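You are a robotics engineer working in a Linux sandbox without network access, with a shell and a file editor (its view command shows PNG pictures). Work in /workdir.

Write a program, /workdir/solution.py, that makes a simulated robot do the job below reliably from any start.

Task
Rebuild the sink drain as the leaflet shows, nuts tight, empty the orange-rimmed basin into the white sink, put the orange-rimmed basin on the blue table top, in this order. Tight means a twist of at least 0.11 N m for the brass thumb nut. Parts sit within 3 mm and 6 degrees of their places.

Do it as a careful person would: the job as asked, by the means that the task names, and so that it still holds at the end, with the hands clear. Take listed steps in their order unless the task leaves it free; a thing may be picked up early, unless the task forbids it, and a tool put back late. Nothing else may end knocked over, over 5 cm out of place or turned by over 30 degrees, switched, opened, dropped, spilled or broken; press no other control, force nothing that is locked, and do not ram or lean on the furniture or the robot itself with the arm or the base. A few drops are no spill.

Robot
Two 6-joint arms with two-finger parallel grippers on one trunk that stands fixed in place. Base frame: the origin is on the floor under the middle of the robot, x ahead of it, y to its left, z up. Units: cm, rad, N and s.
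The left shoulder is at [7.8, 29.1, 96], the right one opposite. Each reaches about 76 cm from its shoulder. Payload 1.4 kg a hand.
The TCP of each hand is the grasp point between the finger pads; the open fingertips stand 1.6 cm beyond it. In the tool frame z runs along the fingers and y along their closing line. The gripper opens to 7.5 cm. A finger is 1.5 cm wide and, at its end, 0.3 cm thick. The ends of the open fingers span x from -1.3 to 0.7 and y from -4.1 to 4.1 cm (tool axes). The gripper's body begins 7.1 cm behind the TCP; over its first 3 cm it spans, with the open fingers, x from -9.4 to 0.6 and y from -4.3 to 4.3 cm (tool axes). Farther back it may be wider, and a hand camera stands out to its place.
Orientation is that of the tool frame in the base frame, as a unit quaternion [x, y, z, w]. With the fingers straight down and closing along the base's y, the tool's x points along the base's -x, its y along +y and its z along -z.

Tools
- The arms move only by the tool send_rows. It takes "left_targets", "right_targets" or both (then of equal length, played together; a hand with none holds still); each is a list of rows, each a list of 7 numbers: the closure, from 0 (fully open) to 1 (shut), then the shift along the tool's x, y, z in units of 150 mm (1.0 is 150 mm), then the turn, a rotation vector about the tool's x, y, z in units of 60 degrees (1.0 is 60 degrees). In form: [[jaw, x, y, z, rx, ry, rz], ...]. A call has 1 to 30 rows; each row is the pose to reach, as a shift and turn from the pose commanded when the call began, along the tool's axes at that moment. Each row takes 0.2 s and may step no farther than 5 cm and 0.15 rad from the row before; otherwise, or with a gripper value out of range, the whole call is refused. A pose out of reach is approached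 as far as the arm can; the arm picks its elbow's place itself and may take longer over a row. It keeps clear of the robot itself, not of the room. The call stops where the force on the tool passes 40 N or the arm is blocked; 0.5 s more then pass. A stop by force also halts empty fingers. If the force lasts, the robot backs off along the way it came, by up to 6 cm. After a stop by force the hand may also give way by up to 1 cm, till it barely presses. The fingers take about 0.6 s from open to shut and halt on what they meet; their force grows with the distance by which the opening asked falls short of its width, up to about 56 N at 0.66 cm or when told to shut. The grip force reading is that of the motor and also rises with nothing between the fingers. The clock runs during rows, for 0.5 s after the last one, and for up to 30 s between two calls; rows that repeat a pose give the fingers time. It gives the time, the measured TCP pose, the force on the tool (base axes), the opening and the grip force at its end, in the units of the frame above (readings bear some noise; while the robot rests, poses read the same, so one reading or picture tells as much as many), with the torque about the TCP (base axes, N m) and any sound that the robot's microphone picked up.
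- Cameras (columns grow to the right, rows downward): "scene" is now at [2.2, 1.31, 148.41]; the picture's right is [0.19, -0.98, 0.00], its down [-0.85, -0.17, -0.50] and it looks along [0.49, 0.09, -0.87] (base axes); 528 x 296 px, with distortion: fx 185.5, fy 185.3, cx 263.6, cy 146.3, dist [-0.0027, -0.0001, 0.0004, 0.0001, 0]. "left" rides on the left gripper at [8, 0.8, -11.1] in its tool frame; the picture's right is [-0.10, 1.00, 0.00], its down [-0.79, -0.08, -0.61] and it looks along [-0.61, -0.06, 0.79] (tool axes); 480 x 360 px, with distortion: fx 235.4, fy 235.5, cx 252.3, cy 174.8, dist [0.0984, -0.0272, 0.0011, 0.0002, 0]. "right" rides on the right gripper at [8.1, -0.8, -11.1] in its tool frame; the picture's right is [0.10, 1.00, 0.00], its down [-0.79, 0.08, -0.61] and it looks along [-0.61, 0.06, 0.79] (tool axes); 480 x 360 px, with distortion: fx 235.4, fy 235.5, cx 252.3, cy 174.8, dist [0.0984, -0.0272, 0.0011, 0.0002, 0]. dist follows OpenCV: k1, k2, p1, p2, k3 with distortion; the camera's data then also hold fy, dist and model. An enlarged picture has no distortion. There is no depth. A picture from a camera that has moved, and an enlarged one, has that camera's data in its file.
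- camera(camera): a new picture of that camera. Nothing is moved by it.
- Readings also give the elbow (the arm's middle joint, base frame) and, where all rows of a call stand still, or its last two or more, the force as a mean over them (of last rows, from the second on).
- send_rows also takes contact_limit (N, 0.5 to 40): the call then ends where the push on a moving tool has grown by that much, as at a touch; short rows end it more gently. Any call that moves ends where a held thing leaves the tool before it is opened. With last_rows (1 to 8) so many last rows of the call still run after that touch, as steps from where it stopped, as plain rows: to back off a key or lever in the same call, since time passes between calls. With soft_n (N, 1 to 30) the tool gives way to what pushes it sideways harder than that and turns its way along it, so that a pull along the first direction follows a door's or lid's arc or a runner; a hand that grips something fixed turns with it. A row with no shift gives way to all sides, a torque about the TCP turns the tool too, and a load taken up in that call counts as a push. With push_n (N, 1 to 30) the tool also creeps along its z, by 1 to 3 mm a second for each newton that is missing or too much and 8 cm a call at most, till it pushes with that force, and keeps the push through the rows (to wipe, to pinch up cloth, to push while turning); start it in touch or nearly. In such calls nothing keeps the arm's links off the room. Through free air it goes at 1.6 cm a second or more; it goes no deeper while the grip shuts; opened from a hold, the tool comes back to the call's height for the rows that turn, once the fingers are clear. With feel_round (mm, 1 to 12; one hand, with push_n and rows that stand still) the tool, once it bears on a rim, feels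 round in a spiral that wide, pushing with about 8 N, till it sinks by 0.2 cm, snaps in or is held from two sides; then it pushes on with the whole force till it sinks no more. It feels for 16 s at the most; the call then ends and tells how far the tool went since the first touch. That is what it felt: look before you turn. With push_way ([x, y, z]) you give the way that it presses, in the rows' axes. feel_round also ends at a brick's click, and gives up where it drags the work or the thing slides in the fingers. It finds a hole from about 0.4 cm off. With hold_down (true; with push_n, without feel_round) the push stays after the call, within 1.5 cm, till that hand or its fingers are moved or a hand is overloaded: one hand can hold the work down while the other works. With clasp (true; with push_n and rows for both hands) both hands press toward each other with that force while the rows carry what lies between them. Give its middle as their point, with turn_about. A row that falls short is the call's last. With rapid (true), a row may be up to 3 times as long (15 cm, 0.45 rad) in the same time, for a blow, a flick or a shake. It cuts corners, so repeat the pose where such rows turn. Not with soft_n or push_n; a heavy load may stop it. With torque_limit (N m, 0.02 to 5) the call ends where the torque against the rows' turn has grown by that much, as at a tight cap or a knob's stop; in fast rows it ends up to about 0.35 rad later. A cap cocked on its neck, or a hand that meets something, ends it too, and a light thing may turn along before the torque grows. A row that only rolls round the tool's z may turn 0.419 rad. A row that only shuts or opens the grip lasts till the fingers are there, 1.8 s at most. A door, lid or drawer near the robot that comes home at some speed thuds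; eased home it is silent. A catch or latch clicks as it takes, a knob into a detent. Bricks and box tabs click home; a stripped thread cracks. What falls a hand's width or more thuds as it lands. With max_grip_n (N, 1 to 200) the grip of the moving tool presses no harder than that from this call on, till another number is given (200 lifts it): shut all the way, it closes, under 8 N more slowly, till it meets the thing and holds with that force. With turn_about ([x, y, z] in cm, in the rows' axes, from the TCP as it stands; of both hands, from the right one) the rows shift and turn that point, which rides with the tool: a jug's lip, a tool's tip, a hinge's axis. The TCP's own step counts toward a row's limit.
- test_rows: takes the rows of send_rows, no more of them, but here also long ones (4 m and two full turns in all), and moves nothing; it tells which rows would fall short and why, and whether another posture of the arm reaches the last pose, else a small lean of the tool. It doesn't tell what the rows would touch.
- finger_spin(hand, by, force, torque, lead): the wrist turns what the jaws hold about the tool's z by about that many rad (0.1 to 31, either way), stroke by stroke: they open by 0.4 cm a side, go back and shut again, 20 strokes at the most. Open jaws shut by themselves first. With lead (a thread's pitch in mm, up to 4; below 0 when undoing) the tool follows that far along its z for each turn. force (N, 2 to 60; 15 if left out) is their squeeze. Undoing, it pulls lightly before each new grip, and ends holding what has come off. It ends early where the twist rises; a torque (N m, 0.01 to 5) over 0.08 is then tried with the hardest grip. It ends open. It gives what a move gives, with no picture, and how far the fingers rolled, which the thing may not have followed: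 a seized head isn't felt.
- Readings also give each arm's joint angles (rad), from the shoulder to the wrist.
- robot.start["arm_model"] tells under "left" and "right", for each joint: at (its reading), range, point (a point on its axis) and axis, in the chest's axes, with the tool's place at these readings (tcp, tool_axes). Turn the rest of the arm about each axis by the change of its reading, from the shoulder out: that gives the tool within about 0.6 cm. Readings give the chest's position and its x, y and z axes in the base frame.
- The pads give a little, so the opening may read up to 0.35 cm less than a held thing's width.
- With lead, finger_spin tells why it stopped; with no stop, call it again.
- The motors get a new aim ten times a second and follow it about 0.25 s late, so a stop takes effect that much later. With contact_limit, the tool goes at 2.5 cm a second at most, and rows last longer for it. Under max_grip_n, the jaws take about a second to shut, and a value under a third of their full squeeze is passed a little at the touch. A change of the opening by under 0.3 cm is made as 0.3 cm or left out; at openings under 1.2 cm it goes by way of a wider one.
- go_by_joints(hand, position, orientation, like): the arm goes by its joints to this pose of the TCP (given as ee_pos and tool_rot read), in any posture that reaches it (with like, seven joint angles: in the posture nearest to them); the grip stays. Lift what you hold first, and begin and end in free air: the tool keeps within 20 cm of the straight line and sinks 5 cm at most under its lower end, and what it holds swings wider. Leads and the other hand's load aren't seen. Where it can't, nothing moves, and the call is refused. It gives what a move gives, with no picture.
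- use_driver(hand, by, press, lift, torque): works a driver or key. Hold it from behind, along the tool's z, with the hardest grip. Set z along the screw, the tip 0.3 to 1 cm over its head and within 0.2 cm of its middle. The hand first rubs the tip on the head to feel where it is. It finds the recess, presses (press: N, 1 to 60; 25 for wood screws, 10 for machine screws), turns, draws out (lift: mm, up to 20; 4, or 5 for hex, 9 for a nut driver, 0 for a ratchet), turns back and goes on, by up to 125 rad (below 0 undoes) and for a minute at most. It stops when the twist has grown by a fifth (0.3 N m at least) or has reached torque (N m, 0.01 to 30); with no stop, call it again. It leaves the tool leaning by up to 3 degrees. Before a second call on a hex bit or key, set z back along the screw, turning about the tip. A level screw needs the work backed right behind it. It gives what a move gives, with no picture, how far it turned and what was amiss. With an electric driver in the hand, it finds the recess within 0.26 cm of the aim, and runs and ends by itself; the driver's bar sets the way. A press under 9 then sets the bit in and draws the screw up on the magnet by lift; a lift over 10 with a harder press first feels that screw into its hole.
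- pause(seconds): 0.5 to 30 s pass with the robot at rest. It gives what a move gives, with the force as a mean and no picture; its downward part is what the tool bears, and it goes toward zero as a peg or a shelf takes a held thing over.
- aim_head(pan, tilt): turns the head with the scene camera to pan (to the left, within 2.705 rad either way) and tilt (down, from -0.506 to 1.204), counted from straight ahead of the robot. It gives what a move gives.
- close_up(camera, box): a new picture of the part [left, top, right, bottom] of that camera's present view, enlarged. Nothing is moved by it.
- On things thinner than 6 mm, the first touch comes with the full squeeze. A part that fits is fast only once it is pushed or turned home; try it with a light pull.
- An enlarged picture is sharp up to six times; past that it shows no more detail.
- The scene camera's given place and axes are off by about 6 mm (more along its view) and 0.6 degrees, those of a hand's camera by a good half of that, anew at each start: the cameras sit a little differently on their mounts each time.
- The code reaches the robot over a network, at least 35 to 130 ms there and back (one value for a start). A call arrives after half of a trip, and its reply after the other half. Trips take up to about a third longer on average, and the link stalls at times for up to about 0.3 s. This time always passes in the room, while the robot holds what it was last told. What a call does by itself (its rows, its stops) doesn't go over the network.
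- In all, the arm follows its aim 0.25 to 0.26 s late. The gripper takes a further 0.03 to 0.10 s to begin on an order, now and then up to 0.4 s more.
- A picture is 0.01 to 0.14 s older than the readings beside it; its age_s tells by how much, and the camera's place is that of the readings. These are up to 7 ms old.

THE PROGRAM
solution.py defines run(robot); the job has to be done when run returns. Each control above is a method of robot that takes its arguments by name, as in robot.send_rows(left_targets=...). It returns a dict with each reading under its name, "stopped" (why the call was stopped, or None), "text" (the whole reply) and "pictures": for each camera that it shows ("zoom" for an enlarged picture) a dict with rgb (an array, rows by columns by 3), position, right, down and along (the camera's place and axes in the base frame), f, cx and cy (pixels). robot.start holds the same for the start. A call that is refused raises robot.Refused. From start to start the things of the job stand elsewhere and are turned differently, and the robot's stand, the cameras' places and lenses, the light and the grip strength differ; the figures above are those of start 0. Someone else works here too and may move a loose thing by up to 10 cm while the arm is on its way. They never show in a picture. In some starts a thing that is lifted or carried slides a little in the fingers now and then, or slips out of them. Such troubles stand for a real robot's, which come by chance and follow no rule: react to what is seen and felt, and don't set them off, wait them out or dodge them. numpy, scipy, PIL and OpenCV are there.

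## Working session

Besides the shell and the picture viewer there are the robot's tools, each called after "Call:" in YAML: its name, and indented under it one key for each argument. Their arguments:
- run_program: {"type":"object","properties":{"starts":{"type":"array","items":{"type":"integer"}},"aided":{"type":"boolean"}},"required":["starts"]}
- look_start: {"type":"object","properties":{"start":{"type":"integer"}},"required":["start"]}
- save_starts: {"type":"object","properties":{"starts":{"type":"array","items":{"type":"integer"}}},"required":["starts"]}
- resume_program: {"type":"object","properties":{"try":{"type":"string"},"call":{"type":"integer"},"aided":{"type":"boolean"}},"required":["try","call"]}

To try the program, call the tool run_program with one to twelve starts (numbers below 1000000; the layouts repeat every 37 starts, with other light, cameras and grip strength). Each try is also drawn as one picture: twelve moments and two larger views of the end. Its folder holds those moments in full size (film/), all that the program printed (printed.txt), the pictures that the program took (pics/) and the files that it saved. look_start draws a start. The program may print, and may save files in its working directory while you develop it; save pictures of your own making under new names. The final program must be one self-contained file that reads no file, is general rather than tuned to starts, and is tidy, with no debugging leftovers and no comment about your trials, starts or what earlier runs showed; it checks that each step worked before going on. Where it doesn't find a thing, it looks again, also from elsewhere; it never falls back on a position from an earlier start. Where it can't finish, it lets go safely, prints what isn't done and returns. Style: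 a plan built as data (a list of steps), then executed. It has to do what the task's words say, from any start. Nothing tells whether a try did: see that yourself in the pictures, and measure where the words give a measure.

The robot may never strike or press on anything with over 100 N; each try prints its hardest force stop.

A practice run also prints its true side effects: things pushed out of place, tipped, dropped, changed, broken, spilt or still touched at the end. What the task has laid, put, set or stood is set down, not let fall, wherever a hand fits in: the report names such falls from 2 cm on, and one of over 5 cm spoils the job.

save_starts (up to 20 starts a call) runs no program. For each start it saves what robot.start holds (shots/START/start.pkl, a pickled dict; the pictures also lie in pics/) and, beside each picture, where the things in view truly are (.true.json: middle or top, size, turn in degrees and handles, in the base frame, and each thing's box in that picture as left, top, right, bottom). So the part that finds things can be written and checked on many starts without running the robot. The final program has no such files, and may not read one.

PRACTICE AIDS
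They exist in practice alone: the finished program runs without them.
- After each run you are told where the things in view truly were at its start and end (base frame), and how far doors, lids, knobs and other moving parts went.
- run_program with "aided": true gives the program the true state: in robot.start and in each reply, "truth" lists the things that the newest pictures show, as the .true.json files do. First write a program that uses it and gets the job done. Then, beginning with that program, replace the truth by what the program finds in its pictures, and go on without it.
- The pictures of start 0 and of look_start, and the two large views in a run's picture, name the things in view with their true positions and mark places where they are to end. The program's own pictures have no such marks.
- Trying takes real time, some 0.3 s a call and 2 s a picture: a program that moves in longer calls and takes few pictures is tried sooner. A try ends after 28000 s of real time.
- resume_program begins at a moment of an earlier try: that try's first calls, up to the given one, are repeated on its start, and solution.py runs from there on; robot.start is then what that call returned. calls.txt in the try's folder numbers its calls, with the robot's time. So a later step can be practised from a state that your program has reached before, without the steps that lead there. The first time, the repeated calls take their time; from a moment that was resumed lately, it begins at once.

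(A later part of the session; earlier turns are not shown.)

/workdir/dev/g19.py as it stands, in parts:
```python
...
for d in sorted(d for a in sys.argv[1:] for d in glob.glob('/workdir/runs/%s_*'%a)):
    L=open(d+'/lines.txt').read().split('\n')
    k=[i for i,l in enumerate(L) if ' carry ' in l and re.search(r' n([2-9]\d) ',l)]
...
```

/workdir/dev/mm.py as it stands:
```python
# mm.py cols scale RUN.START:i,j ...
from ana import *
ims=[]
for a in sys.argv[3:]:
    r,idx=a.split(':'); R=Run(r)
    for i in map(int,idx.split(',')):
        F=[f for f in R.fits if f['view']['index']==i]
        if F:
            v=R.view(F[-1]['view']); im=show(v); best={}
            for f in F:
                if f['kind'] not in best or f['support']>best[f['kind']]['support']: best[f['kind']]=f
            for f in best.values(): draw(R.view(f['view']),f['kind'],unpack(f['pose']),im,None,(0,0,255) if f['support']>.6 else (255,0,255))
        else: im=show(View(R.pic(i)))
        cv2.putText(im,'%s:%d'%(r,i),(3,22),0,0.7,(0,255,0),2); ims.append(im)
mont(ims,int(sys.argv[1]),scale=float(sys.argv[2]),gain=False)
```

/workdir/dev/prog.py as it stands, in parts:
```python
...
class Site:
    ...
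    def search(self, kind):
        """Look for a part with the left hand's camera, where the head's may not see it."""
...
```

Call:
run_program:
  starts: [82,83,84,85,86,87,88,89]
  aided: true

```text
start 82: the program ran to its end; ended at 1064 s after 522 calls; force stops 1, the hardest at 40 N; side effects: none; picture: runs/053_start82/film.png
truly, at the start (base frame, cm): teal trap cup middle [39.6, 29.0, 76.0], turned -125.0 degrees; orange float ball middle [35.4, 18.0, 75.1], turned 4.0 degrees; black seal ring middle [26.7, 24.0, 74.4], turned 95.0 degrees; blue dip funnel middle [53.6, 18.7, 75.7], turned -1.0 degrees; yellow hair sieve middle [24.1, 42.1, 74.7], turned 6.0 degrees; cream drain grate middle [39.9, 43.8, 75.1], turned -134.0 degrees; brass thumb nut middle [47.2, 21.2, 74.7], turned 28.0 degrees; brass thumb nut middle [40.2, 23.4, 74.7], turned -88.0 degrees; orange-rimmed basin middle [41.0, -43.5, 79.8], turned -162.0 degrees; blue table top top [52.9, 0.0, 74.0], turned -90.0 degrees; grey ball rest middle [25.9, 33.0, 74.2], turned -90.0 degrees
truly, at the end (base frame, cm): teal trap cup middle [41.9, 0.0, 61.3], turned -142.0 degrees; orange float ball middle [42.0, 0.1, 60.8], turned 58.0 degrees; black seal ring middle [41.9, 0.0, 64.5], turned 66.0 degrees; blue dip funnel middle [42.0, -0.1, 64.0], turned -28.0 degrees; yellow hair sieve middle [42.0, -0.1, 65.5], turned -8.0 degrees; cream drain grate middle [41.8, 0.1, 67.5], turned 91.0 degrees; brass thumb nut middle [41.9, 3.9, 67.5], turned -27.0 degrees; brass thumb nut middle [41.9, -3.9, 67.5], turned -145.0 degrees; orange-rimmed basin middle [40.6, -46.6, 79.8], turned -175.0 degrees; blue table top top [52.9, 0.0, 74.0], turned -90.0 degrees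; grey ball rest middle [25.9, 33.0, 74.2], turned -90.0 degrees
truly, parts that move: long wall tap lever turns from 0 (shut) to 80 (open) degrees: 0 at the start, 0 to 0 on the way, 0 at the end
[522 1064s p99] DONE

start 83: the program ran to its end; ended at 1066 s after 510 calls; force stops 0; side effects: none; picture: runs/053_start83/film.png
truly, at the start (base frame, cm): teal trap cup middle [20.7, 32.9, 76.0], turned -152.0 degrees; orange float ball middle [20.3, 12.1, 75.1], turned 147.0 degrees; black seal ring middle [27.4, 11.5, 74.4], turned -89.0 degrees; blue dip funnel middle [45.1, 24.1, 75.7], turned 81.0 degrees; yellow hair sieve middle [40.5, 10.3, 74.7], turned 49.0 degrees; cream drain grate middle [36.8, 36.1, 75.1], turned -108.0 degrees; brass thumb nut middle [25.2, 19.5, 74.7], turned 179.0 degrees; brass thumb nut middle [27.7, 27.3, 74.7], turned 4.0 degrees; orange-rimmed basin middle [43.7, -50.5, 79.8], turned 29.0 degrees; blue table top top [47.9, -10.0, 74.0], turned -90.0 degrees; grey ball rest middle [20.9, 23.0, 74.2], turned -90.0 degrees
truly, at the end (base frame, cm): teal trap cup middle [36.9, -10.0, 61.3], turned 120.0 degrees; orange float ball middle [36.9, -9.7, 60.8], turned 109.0 degrees; black seal ring middle [36.9, -10.0, 64.5], turned -103.0 degrees; blue dip funnel middle [36.8, -10.1, 64.0], turned 38.0 degrees; yellow hair sieve middle [36.8, -10.1, 65.5], turned 7.0 degrees; cream drain grate middle [36.8, -9.9, 67.5], turned -90.0 degrees; brass thumb nut middle [36.9, -6.1, 67.5], turned 108.0 degrees; brass thumb nut middle [36.9, -13.9, 67.5], turned -7.0 degrees; orange-rimmed basin middle [43.4, -51.2, 79.8], turned 25.0 degrees; blue table top top [47.9, -10.0, 74.0], turned -90.0 degrees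; grey ball rest middle [20.9, 23.0, 74.2], turned -90.0 degrees
truly, parts that move: long wall tap lever turns from 0 (shut) to 80 (open) degrees: 0 at the start, 0 to 0 on the way, 0 at the end
[510 1066s p94] DONE

start 84: the program ran to its end; ended at 1007 s after 490 calls; force stops 0; side effects: spilled 4 ml or g; picture: runs/053_start84/film.png
truly, at the start (base frame, cm): teal trap cup middle [28.2, 44.1, 76.0], turned 100.0 degrees; orange float ball middle [35.2, 42.8, 75.1], turned 32.0 degrees; black seal ring middle [35.8, 29.5, 74.4], turned 67.0 degrees; blue dip funnel middle [52.5, 29.6, 75.7], turned 30.0 degrees; yellow hair sieve middle [36.3, 53.8, 74.7], turned -77.0 degrees; cream drain grate middle [53.5, 40.1, 75.1], turned 84.0 degrees; brass thumb nut middle [26.6, 55.2, 74.7], turned 45.0 degrees; brass thumb nut middle [50.3, 48.9, 74.7], turned -25.0 degrees; orange-rimmed basin middle [46.2, -35.4, 79.8], turned -70.0 degrees; blue table top top [52.9, 5.0, 74.0], turned -90.0 degrees; grey ball rest middle [25.9, 38.0, 74.2], turned -90.0 degrees
truly, at the end (base frame, cm): teal trap cup middle [41.8, 5.0, 61.3], turned 31.0 degrees; orange float ball middle [42.0, 4.9, 60.8], turned -7.0 degrees; black seal ring middle [42.0, 5.0, 64.5], turned 7.0 degrees; blue dip funnel middle [42.0, 4.9, 64.0], turned -51.0 degrees; yellow hair sieve middle [42.0, 4.9, 65.5], turned -123.0 degrees; cream drain grate middle [41.8, 5.0, 67.5], turned 90.0 degrees; brass thumb nut middle [41.9, 1.1, 67.5], turned -64.0 degrees; brass thumb nut middle [41.9, 8.9, 67.5], turned -91.0 degrees; orange-rimmed basin middle [46.4, -36.1, 79.8], turned -73.0 degrees; blue table top top [52.9, 5.0, 74.0], turned -90.0 degrees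; grey ball rest middle [25.9, 38.0, 74.2], turned -90.0 degrees
[490 1007s p95] DONE

start 85: the program ran to its end; ended at 1180 s after 565 calls; force stops 0; side effects: none; picture: runs/053_start85/film.png
truly, at the start (base frame, cm): teal trap cup middle [32.4, 35.2, 76.0], turned -114.0 degrees; orange float ball middle [21.4, 16.0, 75.1], turned 162.0 degrees; black seal ring middle [50.1, 42.0, 74.4], turned -57.0 degrees; blue dip funnel middle [27.3, 15.7, 75.7], turned 178.0 degrees; yellow hair sieve middle [43.0, 12.0, 74.7], turned 175.0 degrees; cream drain grate middle [49.3, 21.6, 75.1], turned -87.0 degrees; brass thumb nut middle [23.1, 32.2, 74.7], turned 64.0 degrees; brass thumb nut middle [33.9, 19.5, 74.7], turned -109.0 degrees; orange-rimmed basin middle [52.9, -44.6, 79.8], turned 176.0 degrees; blue table top top [52.9, -10.0, 74.0], turned -90.0 degrees; grey ball rest middle [25.9, 23.0, 74.2], turned -90.0 degrees
truly, at the end (base frame, cm): teal trap cup middle [41.8, -10.0, 61.3], turned -148.0 degrees; orange float ball middle [41.9, -10.0, 60.8], turned -180.0 degrees; black seal ring middle [41.8, -10.2, 64.5], turned 147.0 degrees; blue dip funnel middle [41.8, -10.0, 64.0], turned 161.0 degrees; yellow hair sieve middle [42.0, -10.2, 65.6], turned 158.0 degrees; cream drain grate middle [41.8, -9.9, 67.5], turned -91.0 degrees; brass thumb nut middle [41.9, -13.9, 67.5], turned -42.0 degrees; brass thumb nut middle [41.9, -6.1, 67.5], turned -156.0 degrees; orange-rimmed basin middle [51.9, -46.0, 79.8], turned 168.0 degrees; blue table top top [52.9, -10.0, 74.0], turned -90.0 degrees; grey ball rest middle [25.9, 23.0, 74.2], turned -90.0 degrees
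truly, parts that move: long wall tap lever turns from 0 (shut) to 80 (open) degrees: 0 at the start, 0 to 0 on the way, 0 at the end
[565 1180s p104] DONE

start 86: the program ran to its end; ended at 1013 s after 499 calls; force stops 0; side effects: none; picture: runs/053_start86/film.png
truly, at the start (base frame, cm): teal trap cup middle [57.8, 35.9, 76.0], turned 39.0 degrees; orange float ball middle [28.5, 23.5, 75.1], turned -21.0 degrees; black seal ring middle [35.1, 31.4, 74.4], turned -156.0 degrees; blue dip funnel middle [46.5, 37.9, 75.7], turned -77.0 degrees; yellow hair sieve middle [45.9, 29.3, 74.7], turned 115.0 degrees; cream drain grate middle [52.1, 50.9, 75.1], turned 93.0 degrees; brass thumb nut middle [33.7, 52.6, 74.7], turned -61.0 degrees; brass thumb nut middle [34.3, 48.8, 74.7], turned -92.0 degrees; orange-rimmed basin middle [50.9, -34.2, 79.8], turned -34.0 degrees; blue table top top [62.9, 5.0, 74.0], turned -90.0 degrees; grey ball rest middle [35.9, 38.0, 74.2], turned -90.0 degrees
truly, at the end (base frame, cm): teal trap cup middle [51.9, 5.0, 61.3], turned 19.0 degrees; orange float ball middle [51.8, 5.1, 60.8], turned 9.0 degrees; black seal ring middle [51.9, 5.0, 64.5], turned 148.0 degrees; blue dip funnel middle [51.9, 4.9, 64.0], turned -15.0 degrees; yellow hair sieve middle [52.0, 5.0, 65.5], turned 41.0 degrees; cream drain grate middle [51.9, 5.1, 67.5], turned 88.0 degrees; brass thumb nut middle [51.9, 1.1, 67.5], turned -169.0 degrees; brass thumb nut middle [51.9, 8.9, 67.5], turned 132.0 degrees; orange-rimmed basin middle [50.5, -34.4, 79.8], turned -36.0 degrees; blue table top top [62.9, 5.0, 74.0], turned -90.0 degrees; grey ball rest middle [35.9, 38.0, 74.2], turned -90.0 degrees
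[499 1012s p92] DONE

start 87: the program ran to its end; ended at 1036 s after 518 calls; force stops 0; side effects: none; picture: runs/053_start87/film.png
truly, at the start (base frame, cm): teal trap cup middle [52.0, 47.1, 76.0], turned -30.0 degrees; orange float ball middle [36.4, 46.5, 75.1], turned -5.0 degrees; black seal ring middle [33.4, 29.6, 74.4], turned 50.0 degrees; blue dip funnel middle [48.5, 24.7, 75.7], turned 64.0 degrees; yellow hair sieve middle [28.7, 49.1, 74.7], turned -45.0 degrees; cream drain grate middle [46.1, 36.5, 75.1], turned -79.0 degrees; brass thumb nut middle [43.2, 54.4, 74.7], turned -49.0 degrees; brass thumb nut middle [36.5, 37.6, 74.7], turned -12.0 degrees; orange-rimmed basin middle [46.2, -32.8, 79.8], turned -13.0 degrees; blue table top top [57.9, 5.0, 74.0], turned -90.0 degrees; grey ball rest middle [30.9, 38.0, 74.2], turned -90.0 degrees
truly, at the end (base frame, cm): teal trap cup middle [46.8, 5.0, 61.3], turned -64.0 degrees; orange float ball middle [46.7, 5.1, 60.8], turned -62.0 degrees; black seal ring middle [47.0, 4.9, 64.5], turned 67.0 degrees; blue dip funnel middle [47.0, 4.9, 64.0], turned -6.0 degrees; yellow hair sieve middle [47.0, 5.0, 65.5], turned -138.0 degrees; cream drain grate middle [46.9, 5.1, 67.5], turned -91.0 degrees; brass thumb nut middle [46.9, 1.1, 67.5], turned -148.0 degrees; brass thumb nut middle [46.9, 8.9, 67.5], turned -73.0 degrees; orange-rimmed basin middle [46.1, -33.3, 79.8], turned -16.0 degrees; blue table top top [57.9, 5.0, 74.0], turned -90.0 degrees; grey ball rest middle [30.9, 38.0, 74.2], turned -90.0 degrees
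[518 1036s p97] DONE

start 88: the program ran to its end; ended at 990 s after 492 calls; force stops 0; side effects: none; picture: runs/053_start88/film.png
truly, at the start (base frame, cm): teal trap cup middle [42.6, 25.5, 76.0], turned -172.0 degrees; orange float ball middle [57.8, 50.6, 75.1], turned 179.0 degrees; black seal ring middle [28.1, 26.0, 74.4], turned -123.0 degrees; blue dip funnel middle [50.8, 24.5, 75.7], turned -5.0 degrees; yellow hair sieve middle [30.7, 50.3, 74.7], turned -159.0 degrees; cream drain grate middle [41.9, 36.2, 75.1], turned -23.0 degrees; brass thumb nut middle [35.1, 25.4, 74.7], turned 61.0 degrees; brass thumb nut middle [42.0, 52.8, 74.7], turned -114.0 degrees; orange-rimmed basin middle [53.6, -36.3, 79.8], turned 169.0 degrees; blue table top top [57.9, 0.0, 74.0], turned -90.0 degrees; grey ball rest middle [30.9, 33.0, 74.2], turned -90.0 degrees
truly, at the end (base frame, cm): teal trap cup middle [46.8, -0.1, 61.3], turned -180.0 degrees; orange float ball middle [46.8, 0.0, 60.8], turned 139.0 degrees; black seal ring middle [46.8, -0.1, 64.5], turned -127.0 degrees; yellow hair sieve middle [46.8, -0.1, 65.5], turned 126.0 degrees; cream drain grate middle [46.9, 0.0, 67.5], turned -89.0 degrees; brass thumb nut middle [46.9, 3.9, 67.5], turned 6.0 degrees; brass thumb nut middle [46.9, -3.9, 67.5], turned 169.0 degrees; orange-rimmed basin middle [54.0, -36.8, 79.8], turned 166.0 degrees; blue table top top [57.9, 0.0, 74.0], turned -90.0 degrees; grey ball rest middle [30.9, 33.0, 74.2], turned -90.0 degrees
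[492 990s p92] DONE

start 89: the program ran to its end; ended at 1037 s after 497 calls; force stops 0; side effects: none; picture: runs/053_start89/film.png
truly, at the start (base frame, cm): teal trap cup middle [48.3, 17.0, 76.0], turned -161.0 degrees; orange float ball middle [29.2, 20.1, 75.1], turned -126.0 degrees; black seal ring middle [35.9, 27.4, 74.4], turned -65.0 degrees; blue dip funnel middle [57.2, 25.3, 75.7], turned 80.0 degrees; yellow hair sieve middle [48.2, 30.7, 74.7], turned 141.0 degrees; cream drain grate middle [30.6, 39.7, 75.1], turned -116.0 degrees; brass thumb nut middle [47.6, 23.7, 74.7], turned -132.0 degrees; brass thumb nut middle [42.2, 13.6, 74.7], turned 81.0 degrees; orange-rimmed basin middle [41.6, -46.2, 79.8], turned -156.0 degrees; blue table top top [52.9, -5.0, 74.0], turned -90.0 degrees; grey ball rest middle [25.9, 28.0, 74.2], turned -90.0 degrees
truly, at the end (base frame, cm): teal trap cup middle [41.9, -5.0, 61.3], turned -169.0 degrees; orange float ball middle [41.8, -5.1, 60.8], turned -162.0 degrees; black seal ring middle [41.9, -4.9, 64.5], turned -115.0 degrees; cream drain grate middle [41.9, -5.1, 67.5], turned 91.0 degrees; brass thumb nut middle [41.9, -8.9, 67.5], turned 167.0 degrees; brass thumb nut middle [41.9, -1.1, 67.5], turned 120.0 degrees; orange-rimmed basin middle [41.1, -46.6, 79.8], turned -159.0 degrees; blue table top top [52.9, -5.0, 74.0], turned -90.0 degrees; grey ball rest middle [25.9, 28.0, 74.2], turned -90.0 degrees
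truly, parts that move: long wall tap lever turns from 0 (shut) to 80 (open) degrees: 0 at the start, 0 to 0 on the way, 0 at the end
[497 1037s p92] DONE
```

```bash
cd /workdir; grep "TROUBLE\|nudge_in\|>>" runs/053*/lines.txt | sed -e 's/runs\///; s/\/lines.txt//' | grep -v "torque against\|twist\|torque_limit\|close_up" | cut -c1-190 | head -50; for s in 82 83 84 85 86 87 88 89; do grep "lower_in\|sight_in_drain" runs/053_start$s/lines.txt | grep "sieve" | grep "<" | cut -c1-150; done; grep "sight_in_drain  . ball" runs/053_start83/lines.txt
```

```text
053_start82:[345 646s p70]   >> send_rows stopped in row 29 (left hand): the torque grew by the amount asked; the commanded pose is now the measured one
053_start82:[348 657s p70]   >> send_rows stopped in row 7 (left hand): the torque grew by the amount asked; the commanded pose is now the measured one
053_start82:[429 917s p78]   >> send_rows stopped in row 3 (left hand): the torque grew by the amount asked; the commanded pose is now the measured one
053_start82:[432 923s p78]   >> send_rows stopped in row 11 (left hand): the torque grew by the amount asked; the commanded pose is now the measured one
053_start82:[457 962s p84] TROUBLE the basin slid in the fingers basin[ 40.  -33.   81.2] y-161.0 t9
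053_start82:[478 1000s p87]   >> send_rows stopped in row 3 (right hand): the force on the tool passed its limit at 40 N (the readings are from after the stop); the commanded pose is now the
053_start83:[52 101s p19] TROUBLE the fingers missed the cup cup[26.3 40.7 76. ] y-152.0 t0
053_start83:[359 688s p72]   >> send_rows stopped in row 6 (left hand): the torque grew by the amount asked; the commanded pose is now the measured one
053_start83:[362 700s p72]   >> send_rows stopped in row 28 (left hand): the torque grew by the amount asked; the commanded pose is now the measured one
053_start83:[449 966s p80]   >> send_rows stopped in row 7 (left hand): the torque grew by the amount asked; the commanded pose is now the measured one
053_start83:[452 971s p80]   >> send_rows stopped in row 8 (left hand): the torque grew by the amount asked; the commanded pose is now the measured one
053_start84:[182 270s p43] TROUBLE the funnel is not where it was seen funnel[52.5 29.6 75.7] y30.0 t0
053_start84:[348 636s p73]   >> send_rows stopped in row 27 (left hand): the torque grew by the amount asked; the commanded pose is now the measured one
053_start84:[351 645s p73]   >> send_rows stopped in row 5 (left hand): the torque grew by the amount asked; the commanded pose is now the measured one
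053_start84:[430 904s p81]   >> send_rows stopped in row 29 (left hand): the torque grew by the amount asked; the commanded pose is now the measured one
053_start84:[433 914s p81]   >> send_rows stopped in row 6 (left hand): the torque grew by the amount asked; the commanded pose is now the measured one
053_start85:[88 159s p27] TROUBLE the ball is not where it was seen ball[21.4 16.  75.1] y162.0 t0
053_start85:[100 192s p30] TROUBLE the ball is not where it was seen ball[21.4 16.  75.1] y162.0 t0
053_start85:[207 347s p44] TROUBLE the ring slipped out of the fingers ring[55.4 24.  74.6] y-91.0 t5
053_start85:[240 398s p50] TROUBLE a pose is out of the left arm's reach ring[ 41.8 -10.2  64.5] y147.0 t0
053_start85:[407 744s p82]   >> send_rows stopped in row 7 (left hand): the torque grew by the amount asked; the commanded pose is now the measured one
053_start85:[419 801s p82]   >> send_rows stopped in row 26 (left hand): the torque grew by the amount asked; the commanded pose is now the measured one
053_start85:[422 810s p82]   >> send_rows stopped in row 6 (left hand): the torque grew by the amount asked; the commanded pose is now the measured one
053_start85:[504 1075s p90]   >> send_rows stopped in row 25 (right hand): the torque grew by the amount asked; the commanded pose is now the measured one
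053_start85:[507 1086s p90]   >> send_rows stopped in row 13 (right hand): the torque grew by the amount asked; the commanded pose is now the measured one
053_start86:[345 632s p70]   >> send_rows stopped in row 10 (left hand): the torque grew by the amount asked; the commanded pose is now the measured one
053_start86:[348 643s p70]   >> send_rows stopped in row 21 (left hand): the torque grew by the amount asked; the commanded pose is now the measured one
053_start86:[439 920s p78]   >> send_rows stopped in row 6 (left hand): the torque grew by the amount asked; the commanded pose is now the measured one
053_start86:[442 924s p78]   >> send_rows stopped in row 8 (left hand): the torque grew by the amount asked; the commanded pose is now the measured one
053_start87:[174 259s p38] TROUBLE the ring is not where it was seen ring[26.1 28.7 74.4] y51.0 t0
053_start87:[372 664s p75]   >> send_rows stopped in row 24 (left hand): the torque grew by the amount asked; the commanded pose is now the measured one
053_start87:[375 674s p75]   >> send_rows stopped in row 10 (left hand): the torque grew by the amount asked; the commanded pose is now the measured one
053_start87:[458 937s p83]   >> send_rows stopped in row 28 (left hand): the torque grew by the amount asked; the commanded pose is now the measured one
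053_start87:[461 947s p83]   >> send_rows stopped in row 5 (left hand): the torque grew by the amount asked; the commanded pose is now the measured one
053_start88:[350 633s p70]   >> send_rows stopped in row 10 (left hand): the torque grew by the amount asked; the commanded pose is now the measured one
053_start88:[353 639s p70]   >> send_rows stopped in row 3 (left hand): the torque grew by the amount asked; the commanded pose is now the measured one
053_start88:[431 889s p78]   >> send_rows stopped in row 26 (left hand): the torque grew by the amount asked; the commanded pose is now the measured one
053_start88:[434 898s p78]   >> send_rows stopped in row 4 (left hand): the torque grew by the amount asked; the commanded pose is now the measured one
053_start89:[355 670s p70]   >> send_rows stopped in row 27 (left hand): the torque grew by the amount asked; the commanded pose is now the measured one
053_start89:[358 679s p70]   >> send_rows stopped in row 5 (left hand): the torque grew by the amount asked; the commanded pose is now the measured one
053_start89:[436 932s p78]   >> send_rows stopped in row 25 (left hand): the torque grew by the amount asked; the commanded pose is now the measured one
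053_start89:[439 942s p78]   >> send_rows stopped in row 12 (left hand): the torque grew by the amount asked; the commanded pose is now the measured one
[234 349s p53] < lower_in = None  sieve[42.  -0.1 66.3] y-8.0 t0
[237 352s p54] < sight_in_drain  L sieve [0. 0. 0.] = P[ 0.05 -0.08  0.4 ] t0.00  sieve[42.  -0.1 65.5] y-8.0 t0
[246 378s p55] < lower_in = None  sieve[36.8 -9.8 66.1] y11.0 t0
[249 381s p56] < sight_in_drain  R sieve [0. 0. 0.] = P[-0.11 -0.14  0.41] t0.00  sieve[ 36.8 -10.1  65.5] y7.0 t0
[239 343s p56] < lower_in = None  sieve[41.7  5.2 66.2] y-126.0 t1
[242 346s p57] < sight_in_drain  L sieve [0. 0. 0.] = P[ 0.03 -0.08  0.42] t0.01  sieve[42.   4.9 65.5] y-123.0 t0
[306 501s p65] < lower_in = None  sieve[ 42.  -10.2  66.5] y157.0 t0
[309 504s p66] < sight_in_drain  R sieve [0. 0. 0.] = P[ 0.04 -0.15  0.4 ] t0.00  sieve[ 42.  -10.2  65.6] y158.0 t0
[231 334s p53] < lower_in = None  sieve[51.9  5.  66.4] y41.0 t0
[234 336s p54] < sight_in_drain  L sieve [0. 0. 0.] = P[0.05 0.06 0.31] t0.01  sieve[52.   5.  65.5] y41.0 t0
[263 376s p58] < lower_in = None  sieve[46.9  5.1 66.5] y-138.0 t0
[266 379s p59] < sight_in_drain  L sieve [0. 0. 0.] = P[0.03 0.04 0.41] t0.00  sieve[47.   5.  65.5] y-138.0 t0
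[232 336s p53] < lower_in = None  sieve[46.7 -0.1 66.2] y126.0 t0
[235 338s p54] < sight_in_drain  L sieve [0. 0. 0.] = P[-0.15 -0.09  0.41] t0.00  sieve[46.8 -0.1 65.5] y126.0 t0
[237 362s p53] < lower_in = None  sieve[41.9 -5.4 66.5] y96.0 t0
[240 365s p54] < sight_in_drain  L sieve [0. 0. 0.] = P[-0.03 -0.06  0.43] t0.00  sieve[41.9 -5.1 65.5] y95.0 t0
[132 209s p33] < sight_in_drain  L ball [0. 0. 0.] = P[-0.18  0.22  0.  ] t0.00  ball[36.8 -9.7 60.8] y108.0 t36
[155 240s p35] < sight_in_drain  L ball [0. 0. 0.] = P[-0.1   0.17 -0.  ] t0.00  ball[36.9 -9.7 60.8] y109.0 t34
```

```bash
cd /workdir; sed -n '/===== empty/,/sight_basin_held.*tilt 2/p' runs/053_start82/lines.txt | grep -v "fit#" | cut -c1-230 | head -75
```

```text
[434 926s p78] ===== empty the basin into the sink
[434 926s p78] > grip_basin 
[436 933s p79] < basin_in  p79 = [ 41.64 -43.57  74.39]  basin[ 41.  -43.5  79.8] y-162.0 t0
[436 933s p79] < find_basin  = [ 41.64 -43.57  74.  ]  basin[ 41.  -43.5  79.8] y-162.0 t0
[439 938s p80] < basin_in  p80 = [ 41.07 -44.27  74.17]  basin[ 41.  -43.5  79.8] y-162.0 t0
[439 938s p80] < plan_pour  R [ 41.07 -44.27  74.17] 0.29 = (2.16 (-2.48 -0.92 10.00)) (3.2s) basin[ 41.  -43.5  79.8] y-162.0 t0
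[441 946s p80] creep r tip [ 32.11 -31.08  87.51] miss [ 0.08  0.14 -0.1 ] F [-0. -0.  0.] gap 5.00  basin[ 41.  -43.5  79.8] y-162.0 t0
[443 947s p81] creep r tip [ 32.17 -31.91  86.69] miss [-0.02  0.06 -0.15] F [2. 1. 1.] gap 5.00  basin[ 41.  -43.5  79.8] y-162.0 t0
[444 949s p81] creep r tip [ 32.81 -32.8   84.99] miss [ 0.01 -0.06 -0.04] F [-0.  1.  2.] gap 5.00  basin[ 41.  -43.5  79.8] y-162.0 t0
[445 950s p81] creep r tip [ 33.46 -33.88  83.26] miss [0.03 0.02 0.1 ] F [-1. -0.  1.] gap 5.00  basin[ 41.  -43.5  79.8] y-162.0 t0
[446 952s p81] creep r tip [ 34.   -34.65  81.84] miss [ 0.1  -0.12  0.09] F [-1.  0.  0.] gap 5.00  basin[ 41.  -43.5  79.8] y-162.0 t0
[447 953s p81] creep r tip [ 34.6  -35.53  80.74] miss [ 0.    0.   -0.01] F [ 1. -0.  1.] gap 5.00  basin[ 41.  -43.5  79.8] y-162.0 t0
[448 954s p81] set_gap r 0.00 -> 1.91 56N basin[ 40.4 -43.9  80.5] y-164.0 t4
[448 954s p81] < grip_basin = (-2.48 -0.92 10.00) (3.6s) basin[ 40.4 -43.9  80.5] y-164.0 t4
[449 955s p81] carry True n2 miss [ 0.26 -0.25  0.22] 0.017 lag 2.0 F [ 1.  1. -0.] gap 1.91 w 4.2 held [ 40.25 -44.05  74.11] ax[ 0.7 -0.5] basin[ 40.4 -43.9  80.5] y-165.0 t4
[450 956s p81] carry True n2 miss [ 0.23 -0.06  0.19] 0.011 lag 3.4 F [-1.  2. -2.] gap 1.91 w 4.2 held [ 40.28 -44.28  74.19] ax[ 0.3 -0.5] basin[ 40.4 -44.   80.5] y-165.0 t4
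[451 957s p81] carry True n2 miss [-0.05  0.14  0.03] 0.010 lag 4.6 F [-0.  0. -7.] gap 1.91 w 4.2 held [ 40.59 -44.62  75.74] ax[-0.4  0.2] basin[ 40.5 -44.3  82. ] y-165.0 t5
[452 958s p81] carry True n3 miss [-0.08  0.12 -0.11] 0.008 lag 4.5 F [ 1. -1. -7.] gap 1.91 w 4.2 held [ 40.62 -44.59  77.18] ax[-0.4  0.2] basin[ 40.5 -44.3  83.5] y-165.0 t5
[453 958s p82] sight_basin_held sup 0.48 seen 0.21 swing [-0.2  4.4  0.4] tilt 4.8 basin[ 40.5 -44.3  83.5] y-165.0 t5
[454 960s p82] carry True n3 miss [0.14 0.17 0.07] 0.004 lag 4.9 F [ 0.  1. -9.] gap 1.91 w 4.1 held [ 40.37 -44.63  79.45] ax[0.1 0.2] basin[ 40.3 -44.1  84.7] y-165.0 t1
[455 960s p83] sight_basin_held sup 0.43 seen 0.21 swing [0.4 4.6 0.4] tilt 0.8 basin[ 40.3 -44.1  84.7] y-165.0 t1
[456 962s p83] carry True n8 miss [-0.61  0.38 -0.82] 0.043 lag 2.7 F [ 0. -2. -4.] gap 1.87 w 4.1 held [ 41.15 -32.45  80.62] ax[-2.   0.9] basin[ 40.  -33.   81.2] y-161.0 t9
[457 962s p84] TROUBLE the basin slid in the fingers basin[ 40.  -33.   81.2] y-161.0 t9
[457 962s p84] sight_basin_held sup 0.00 seen 0.00 swing [0.4 4.6 0.4] tilt 2.2 basin[ 40.  -33.   81.2] y-161.0 t9
```

```bash
cd /workdir; cat > dev/g20.py <<'E'
import re,glob,json,pickle,sys
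import numpy as np
num=lambda s:np.array([float(x) for x in s.split()])
for d in sorted(sum([glob.glob('/workdir/runs/%s_start*'%r) for r in sys.argv[1:]],[])):
    s=int(d.split('start')[1])%37
    T=json.load(open('/workdir/shots/%d/pics/000_scene.true.json'%s))['things']
    top=[t for t in T if 'table' in t['name']][0]['top']; D=np.array([top[0]-11,top[1]])
    out=[]
    for l in open(d+'/lines.txt'):
        m=re.search(r'p(\d+)\] < sight_in_drain  (\w) ball .* = P\[(.*?)\].*ball\[(.*?)\]',l)
        if m: out.append('p%s%s m%s t%s'%(m.group(1),m.group(2),num(m.group(3))[:2],(num(m.group(4))[:2]-D).round(1)))
    print(d[-11:],' | '.join(out))
E
python3 dev/g20.py 047 048 052 053
```

```text
047_start11 p36R m[-0.2  -0.51] t[-0.2 -0.5] | p37R m[-0.22 -0.51] t[-0.2 -0.5] | p39R m[-0.06  0.07] t[-0.1  0. ]
047_start14 p31L m[-0.59  0.18] t[-0.6  0.1] | p32L m[-0.59  0.17] t[-0.6  0.1] | p34L m[-0.16  0.12] t[-0.2  0. ]
047_start16 p31R m[ 0.11 -0.05] t[ 0.2 -0.2] | p32R m[ 0.1  -0.07] t[ 0.2 -0.2]
047_start17 p31R m[0.24 0.1 ] t[0.3 0. ] | p32R m[0.24 0.11] t[0.3 0. ] | p34R m[-0.1  -0.07] t[-0.1 -0.2]
047_start18 p31L m[-0.36 -0.13] t[-0.3 -0.1] | p32L m[-0.35 -0.11] t[-0.3 -0.1] | p34L m[-0.07  0.25] t[-0.1  0.2] | p36L m[-0.21  0.15] t[-0.3  0.1] | p38L m[-0.15  0.09] t[-0.2  0. ]
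047_start19 p31R m[-0.77  0.28] t[-0.6  0.3] | p32R m[-0.76  0.31] t[-0.6  0.3] | p34R m[-0.33 -0.21] t[-0.2 -0.1] | p36R m[0.   0.04] t[-0.1  0. ]
/047_start3 p31L m[ 0.   -0.03] t[ 0.  -0.1] | p32L m[ 0.   -0.04] t[ 0.  -0.1]
/047_start9 p32R m[3.2  2.87] t[2.8 2.5] | p48R m[3.03 2.86] t[2.6 2.5]
048_start41 p31R m[ 0.32 -0.25] t[ 0.3 -0.3] | p33R m[0.05 0.23] t[0. 0.] | p35R m[ 0.12 -0.04] t[ 0.1 -0.2]
048_start42 p31R m[-0.15 -0.03] t[-0.2 -0.1]
048_start44 p31R m[-0.2   0.22] t[-0.3  0.1] | p33R m[-0.1  -0.03] t[-0.1 -0.1]
048_start46 p33L m[-0.2  -0.19] t[-0.1 -0.1] | p35L m[-0.25  0.02] t[-0.2  0.1] | p37L m[-0.12  0.21] t[-0.1  0.3] | p39L m[-0.14  0.06] t[0.  0.1]
048_start47 p31L m[-0.66 -0.07] t[-0.5 -0.1] | p33L m[-0.07  0.18] t[-0.1  0.2]
048_start50 p31L m[0.48 0.06] t[0.4 0. ] | p33L m[ 0.3  -0.08] t[ 0.3 -0.2] | p35L m[ 0.02 -0.  ] t[ 0.  -0.1]
048_start52 p33R m[-0.35 -0.12] t[-0.4 -0.2] | p35R m[-0.17 -0.2 ] t[-0.2 -0.3] | p37R m[-0.3  -0.17] t[-0.3 -0.2] | p39R m[-0.23 -0.15] t[-0.3 -0.2] | p41R m[-0.31 -0.3 ] t[-0.3 -0.3] | p43R m[-0.17 -0.07] t[-0.2 -0.1]
048_start53 p36R m[0.25 0.13] t[0.2 0. ] | p38R m[0.06 0.05] t[ 0.  -0.1]
052_start74 p31R m[-0.01 -0.13] t[ 0.  -0.1]
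052_start75 p31R m[-0.47  0.4 ] t[-0.6  0.3] | p33R m[-0.23 -0.25] t[-0.2 -0.3] | p35R m[-0.12 -0.05] t[-0.2 -0.1]
052_start76 p31R m[0.49 0.  ] t[ 0.5 -0.1] | p33R m[-0.38 -0.04] t[-0.3 -0.1] | p35R m[-0.13 -0.07] t[-0.1 -0.1]
052_start77 p31L m[-0.78 -0.05] t[-0.6  0. ] | p33L m[-0.33  0.15] t[-0.3  0.2] | p35L m[-0.15  0.14] t[-0.1  0.2] | p37L m[-0.16  0.03] t[-0.2  0.1]
052_start78 p31R m[0.43 0.19] t[0.4 0. ] | p33R m[-0.2  -0.14] t[-0.2 -0.2] | p35R m[-0.16 -0.03] t[-0.1 -0.1]
052_start79 p31R m[-0.25 -0.03] t[-0.3 -0.1] | p33R m[-0.13 -0.11] t[-0.2 -0.2]
052_start80 p35L m[0.37 0.12] t[0.3 0.1] | p37L m[-0.1  -0.01] t[-0.1 -0.1]
052_start81 p31R m[-0.54 -0.12] t[-0.6 -0.2] | p33R m[-0.29 -0.2 ] t[-0.3 -0.3] | p35R m[-0.16 -0.11] t[-0.1 -0.2]
053_start82 p31L m[ 0.06 -0.41] t[ 0.1 -0.3] | p33L m[0.09 0.03] t[0.1 0.1]
053_start83 p33L m[-0.18  0.22] t[-0.1  0.3] | p35L m[-0.1   0.17] t[0.  0.3]
053_start84 p31L m[0.68 0.11] t[0.6 0. ] | p33L m[ 0.14 -0.08] t[ 0.1 -0.1]
053_start85 p36R m[-0.77 -0.23] t[-0.7 -0.2] | p38R m[-0.41 -0.21] t[-0.3 -0.2] | p40R m[0.13 0.02] t[0.1 0. ]
053_start86 p31L m[-0.64  0.18] t[-0.5  0.2] | p33L m[-0.14  0.02] t[-0.1  0.1]
053_start87 p31L m[-0.39  0.7 ] t[-0.4  0.5] | p33L m[-0.22  0.12] t[-0.3  0.1] | p35L m[-0.14  0.12] t[-0.2  0.1]
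053_start88 p31L m[-0.36  0.17] t[-0.3  0. ] | p33L m[-0.1   0.07] t[-0.1  0. ]
053_start89 p31R m[-0.49 -0.37] t[-0.4 -0.4] | p33R m[-0.03 -0.07] t[-0.1 -0.1]
```

```bash
cd /workdir; sed -n '/TROUBLE the basin slid/,$p' runs/053_start82/lines.txt | grep -v "fit#" | cut -c1-210 | head -48; cd dev; python3 mm.py 3 0.8 53.82:81,83,84,85,86,87
```

```text
[457 962s p84] TROUBLE the basin slid in the fingers basin[ 40.  -33.   81.2] y-161.0 t9
[457 962s p84] sight_basin_held sup 0.00 seen 0.00 swing [0.4 4.6 0.4] tilt 2.2 basin[ 40.  -33.   81.2] y-161.0 t9
[457 962s p84] > set_basin_down 
[458 964s p84] carry True n8 miss [-0.95  0.08 -0.82] 0.050 lag 3.6 F [-1.  1. -5.] gap 1.87 w 4.1 held [ 41.82 -44.56  80.73] ax[-2.8  0.4] basin[ 40.6 -44.8  81.3] y-171.0 t9
[459 967s p84] carry True n8 miss [-2.6   1.33 -2.92] 0.156 lag 0.6 F [-1.  1. -0.] gap 1.87 w 4.1 held [ 43.7  -46.51  79.5 ] ax[-7.   5.2] basin[ 42.5 -46.7  80.2] y-173.0 t3
[460 968s p84] carry True n2 miss [-2.59  1.31 -2.88] 0.156 lag 1.1 F [0. 2. 1.] gap 1.87 w 4.1 held [ 43.72 -46.5   79.21] ax[-6.8  5.6] basin[ 42.6 -46.8  80.1] y-172.0 t2
[461 969s p84] carry True n2 miss [-2.39  1.18 -2.55] 0.147 lag 2.1 F [-0.  1.  2.] gap 1.91 w 4.1 held [ 43.56 -46.27  78.76] ax[-6.5  5.2] basin[ 42.5 -46.8  80. ] y-172.0 t1
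[462 970s p84] carry True n2 miss [-2.07  1.   -2.08] 0.117 lag 3.1 F [0. 0. 4.] gap 1.94 w 4.1 held [ 43.15 -45.95  77.94] ax[-5.2  4.2] basin[ 42.4 -46.7  79.8] y-172.0 t0
[463 971s p84] set_gap r 5.00 -> 5.04 1N basin[ 42.4 -46.7  79.8] y-172.0 t0
[464 974s p84] < set_basin_down = None  basin[ 41.5 -45.7  79.8] y-170.0 t0
[464 974s p84] > grip_basin 
[466 978s p85] < basin_in  p85 = [ 42.06 -45.75  74.43]  basin[ 41.5 -45.7  79.8] y-170.0 t0
[466 978s p85] < find_basin  = [ 42.06 -45.75  74.  ]  basin[ 41.5 -45.7  79.8] y-170.0 t0
[469 983s p86] < basin_in  p86 = [ 41.49 -46.53  74.15]  basin[ 41.5 -45.7  79.8] y-170.0 t0
[469 983s p86] < plan_pour  R [ 41.49 -46.53  74.15] 0.17 = (2.16 (-2.48 -1.18 4.00)) (3.5s) basin[ 41.5 -45.7  79.8] y-170.0 t0
[471 991s p86] creep r tip [ 32.59 -33.23  87.51] miss [ 0.02  0.03 -0.13] F [-1.  0.  1.] gap 5.04  basin[ 41.5 -45.7  79.8] y-170.0 t0
[473 992s p87] creep r tip [ 32.65 -34.13  86.59] miss [-0.07  0.05 -0.05] F [0. 1. 0.] gap 5.04  basin[ 41.5 -45.7  79.8] y-170.0 t0
[474 994s p87] creep r tip [ 33.16 -35.19  84.97] miss [ 0.1   0.1  -0.03] F [-0. -0. -0.] gap 5.04  basin[ 41.5 -45.7  79.8] y-170.0 t0
[475 996s p87] creep r tip [ 33.96 -36.09  83.32] miss [-0.04 -0.01  0.03] F [-1.  0.  1.] gap 5.04  basin[ 41.5 -45.7  79.8] y-170.0 t0
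[476 997s p87] creep r tip [ 34.58 -36.89  82.04] miss [-0.05 -0.11 -0.13] F [-1.  2.  1.] gap 5.04  basin[ 41.5 -45.7  79.8] y-170.0 t0
[477 999s p87] creep r tip [ 34.87 -37.65  80.6 ] miss [ 0.16 -0.1   0.13] F [0. 0. 1.] gap 5.04  basin[ 41.5 -45.7  79.8] y-170.0 t0
[478 1000s p87]   >> send_rows stopped in row 3 (right hand): the force on the tool passed its limit at 40 N (the readings are from after the stop); the commanded pose is now the measured one
[478 1000s p87] set_gap r 0.00 -> 1.91 56N basin[ 40.9 -46.4  80.7] y-174.0 t5
[478 1000s p87] < grip_basin = (-2.48 -1.18 4.00) (4.0s) basin[ 40.9 -46.4  80.7] y-174.0 t5
[479 1001s p87] carry True n2 miss [ 0.12 -0.03  0.08] 0.008 lag 1.8 F [ 2. -2. -3.] gap 1.91 w 4.1 held [ 40.83 -46.57  74.34] ax[ 0.4 -0.2] basin[ 40.8 -46.4  80.7] y-174.0 t6
[480 1002s p87] carry True n2 miss [0.17 0.11 0.06] 0.008 lag 3.4 F [-0.  0. -3.] gap 1.91 w 4.1 held [ 40.71 -46.76  74.36] ax[ 0.4 -0.1] basin[ 40.7 -46.4  80.7] y-174.0 t5
[481 1003s p87] carry True n2 miss [ 0.1   0.21 -0.08] 0.011 lag 5.0 F [ 1.  1. -9.] gap 1.91 w 4.1 held [ 40.86 -46.95  75.89] ax[-0.4  0.4] basin[ 40.7 -46.6  82.1] y-174.0 t6
[482 1004s p87] carry True n3 miss [-0.09  0.21 -0.07] 0.011 lag 4.9 F [-0.  0. -9.] gap 1.91 w 4.1 held [ 41.05 -46.95  77.17] ax[-0.4  0.4] basin[ 40.9 -46.6  83.4] y-174.0 t6
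[483 1004s p88] sight_basin_held sup 0.59 seen 0.21 swing [-0.9  4.6 -0. ] tilt 5.3 basin[ 40.9 -46.6  83.4] y-174.0 t6
[484 1005s p88] carry True n3 miss [0.09 0.19 0.31] 0.008 lag 5.1 F [ 0.  0. -6.] gap 1.91 w 3.7 held [ 40.78 -46.89  79.17] ax[0.3 0.2] basin[ 40.6 -46.4  84.4] y-174.0 t1
[485 1005s p89] sight_basin_held sup 0.50 seen 0.21 swing [-1.   4.6 -0. ] tilt 0.3 basin[ 40.6 -46.4  84.4] y-174.0 t1
[486 1008s p89] carry True n8 miss [0.37 0.11 0.06] 0.010 lag 3.5 F [-1. -1. -7.] gap 1.91 w 3.4 held [ 40.04 -34.07  79.25] ax[0.5 0.1] basin[ 39.8 -33.7  84.5] y-168.0 t1
[487 1008s p90] sight_basin_held sup 0.48 seen 0.21 swing [-0.9  4.6 -0. ] tilt 0.6 basin[ 39.8 -33.7  84.5] y-168.0 t1
[488 1010s p90] carry True n8 miss [0.28 0.29 0.03] 0.015 lag 2.9 F [-1. -2. -6.] gap 1.91 w 3.4 held [ 39.63 -21.53  79.12] ax[0.8 0.1] basin[ 39.4 -21.2  84.4] y-162.0 t1
[489 1010s p91] sight_basin_held sup 0.50 seen 0.21 swing [-1.1  4.6 -0. ] tilt 0.6 basin[ 39.4 -21.2  84.4] y-162.0 t1
[490 1012s p91] carry True n8 miss [0.27 0.29 0.28] 0.013 lag 3.3 F [-0. -2. -6.] gap 1.91 w 3.4 held [39.09 -8.9  78.75] ax[0.7 0. ] basin[38.8 -8.7 84. ] y-156.0 t1
[491 1012s p92] sight_basin_held sup 0.52 seen 0.21 swing [-1.3  4.6 -0. ] tilt 0.7 basin[38.8 -8.6 84. ] y-156.0 t1
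[492 1015s p92] carry True n8 miss [0.08 0.31 0.02] 0.014 lag 3.4 F [-1. -3. -7.] gap 1.91 w 3.4 held [38.79  3.75 78.9 ] ax[0.8 0.1] basin[38.5  4.  84. ] y-150.0 t2
[493 1015s p93] sight_basin_held sup 0.57 seen 0.21 swing [-1.2  4.5 -0. ] tilt 0.8 basin[38.5  4.  84. ] y-150.0 t2
[494 1016s p93] carry True n3 miss [-0.22  0.13 -0.  ] 0.011 lag 3.5 F [ 1.  5. -6.] gap 1.91 w 3.4 held [38.93  8.71 78.89] ax[ 0.4 -0.3] basin[38.6  8.9 83.9] y-148.0 t1
[495 1016s p94] sight_basin_held sup 0.48 seen 0.21 swing [-1.1  4.6 -0. ] tilt 0.5 basin[38.6  8.9 83.9] y-148.0 t1
[496 1018s p94] carry True n5 miss [ 0.03 -0.16  0.37] 0.010 lag 4.0 F [ 1.  4. -6.] gap 1.91 w 3.4 held [36.19 15.08 78.27] ax[  8.1 -18.3] basin[36.4 13.5 82.8] y-148.0 t18
[497 1018s p95] sight_basin_held sup 0.45 seen 0.21 swing [-0.5  4.7 -0.1] tilt 19.9 basin[36.4 13.5 82.8] y-148.0 t18
[498 1019s p95] carry True n5 miss [-0.02 -0.17  0.38] 0.007 lag 4.9 F [-1.  1. -7.] gap 1.91 w 3.4 held [34.56 19.14 82.81] ax[ 14.5 -34.1] basin[35.3 16.  86.3] y-150.0 t39
[499 1019s p96] sight_basin_held sup 0.45 seen 0.21 swing [-0.7  4.6 -0. ] tilt 40.5 basin[35.3 15.9 86.3] y-150.0 t39
[501 1028s p96] carry True n36 miss [-0.04  0.25 -0.05] 0.009 lag 2.1 F [-0.  0.  1.] gap 1.87 w 3.4 held [37.88 11.17 86.83] ax[ 21.6 -53. ] basin[39.6  6.1 86.2] y-158.0 t87
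[503 1032s p97] sight_basin_held sup 0.57 seen 0.21 swing [-0.6  4.8 -0.1] tilt 88.6 basin[39.7  6.2 86.3] y-158.0 t87
[503 1032s p97] CHECK 12 call 503
```

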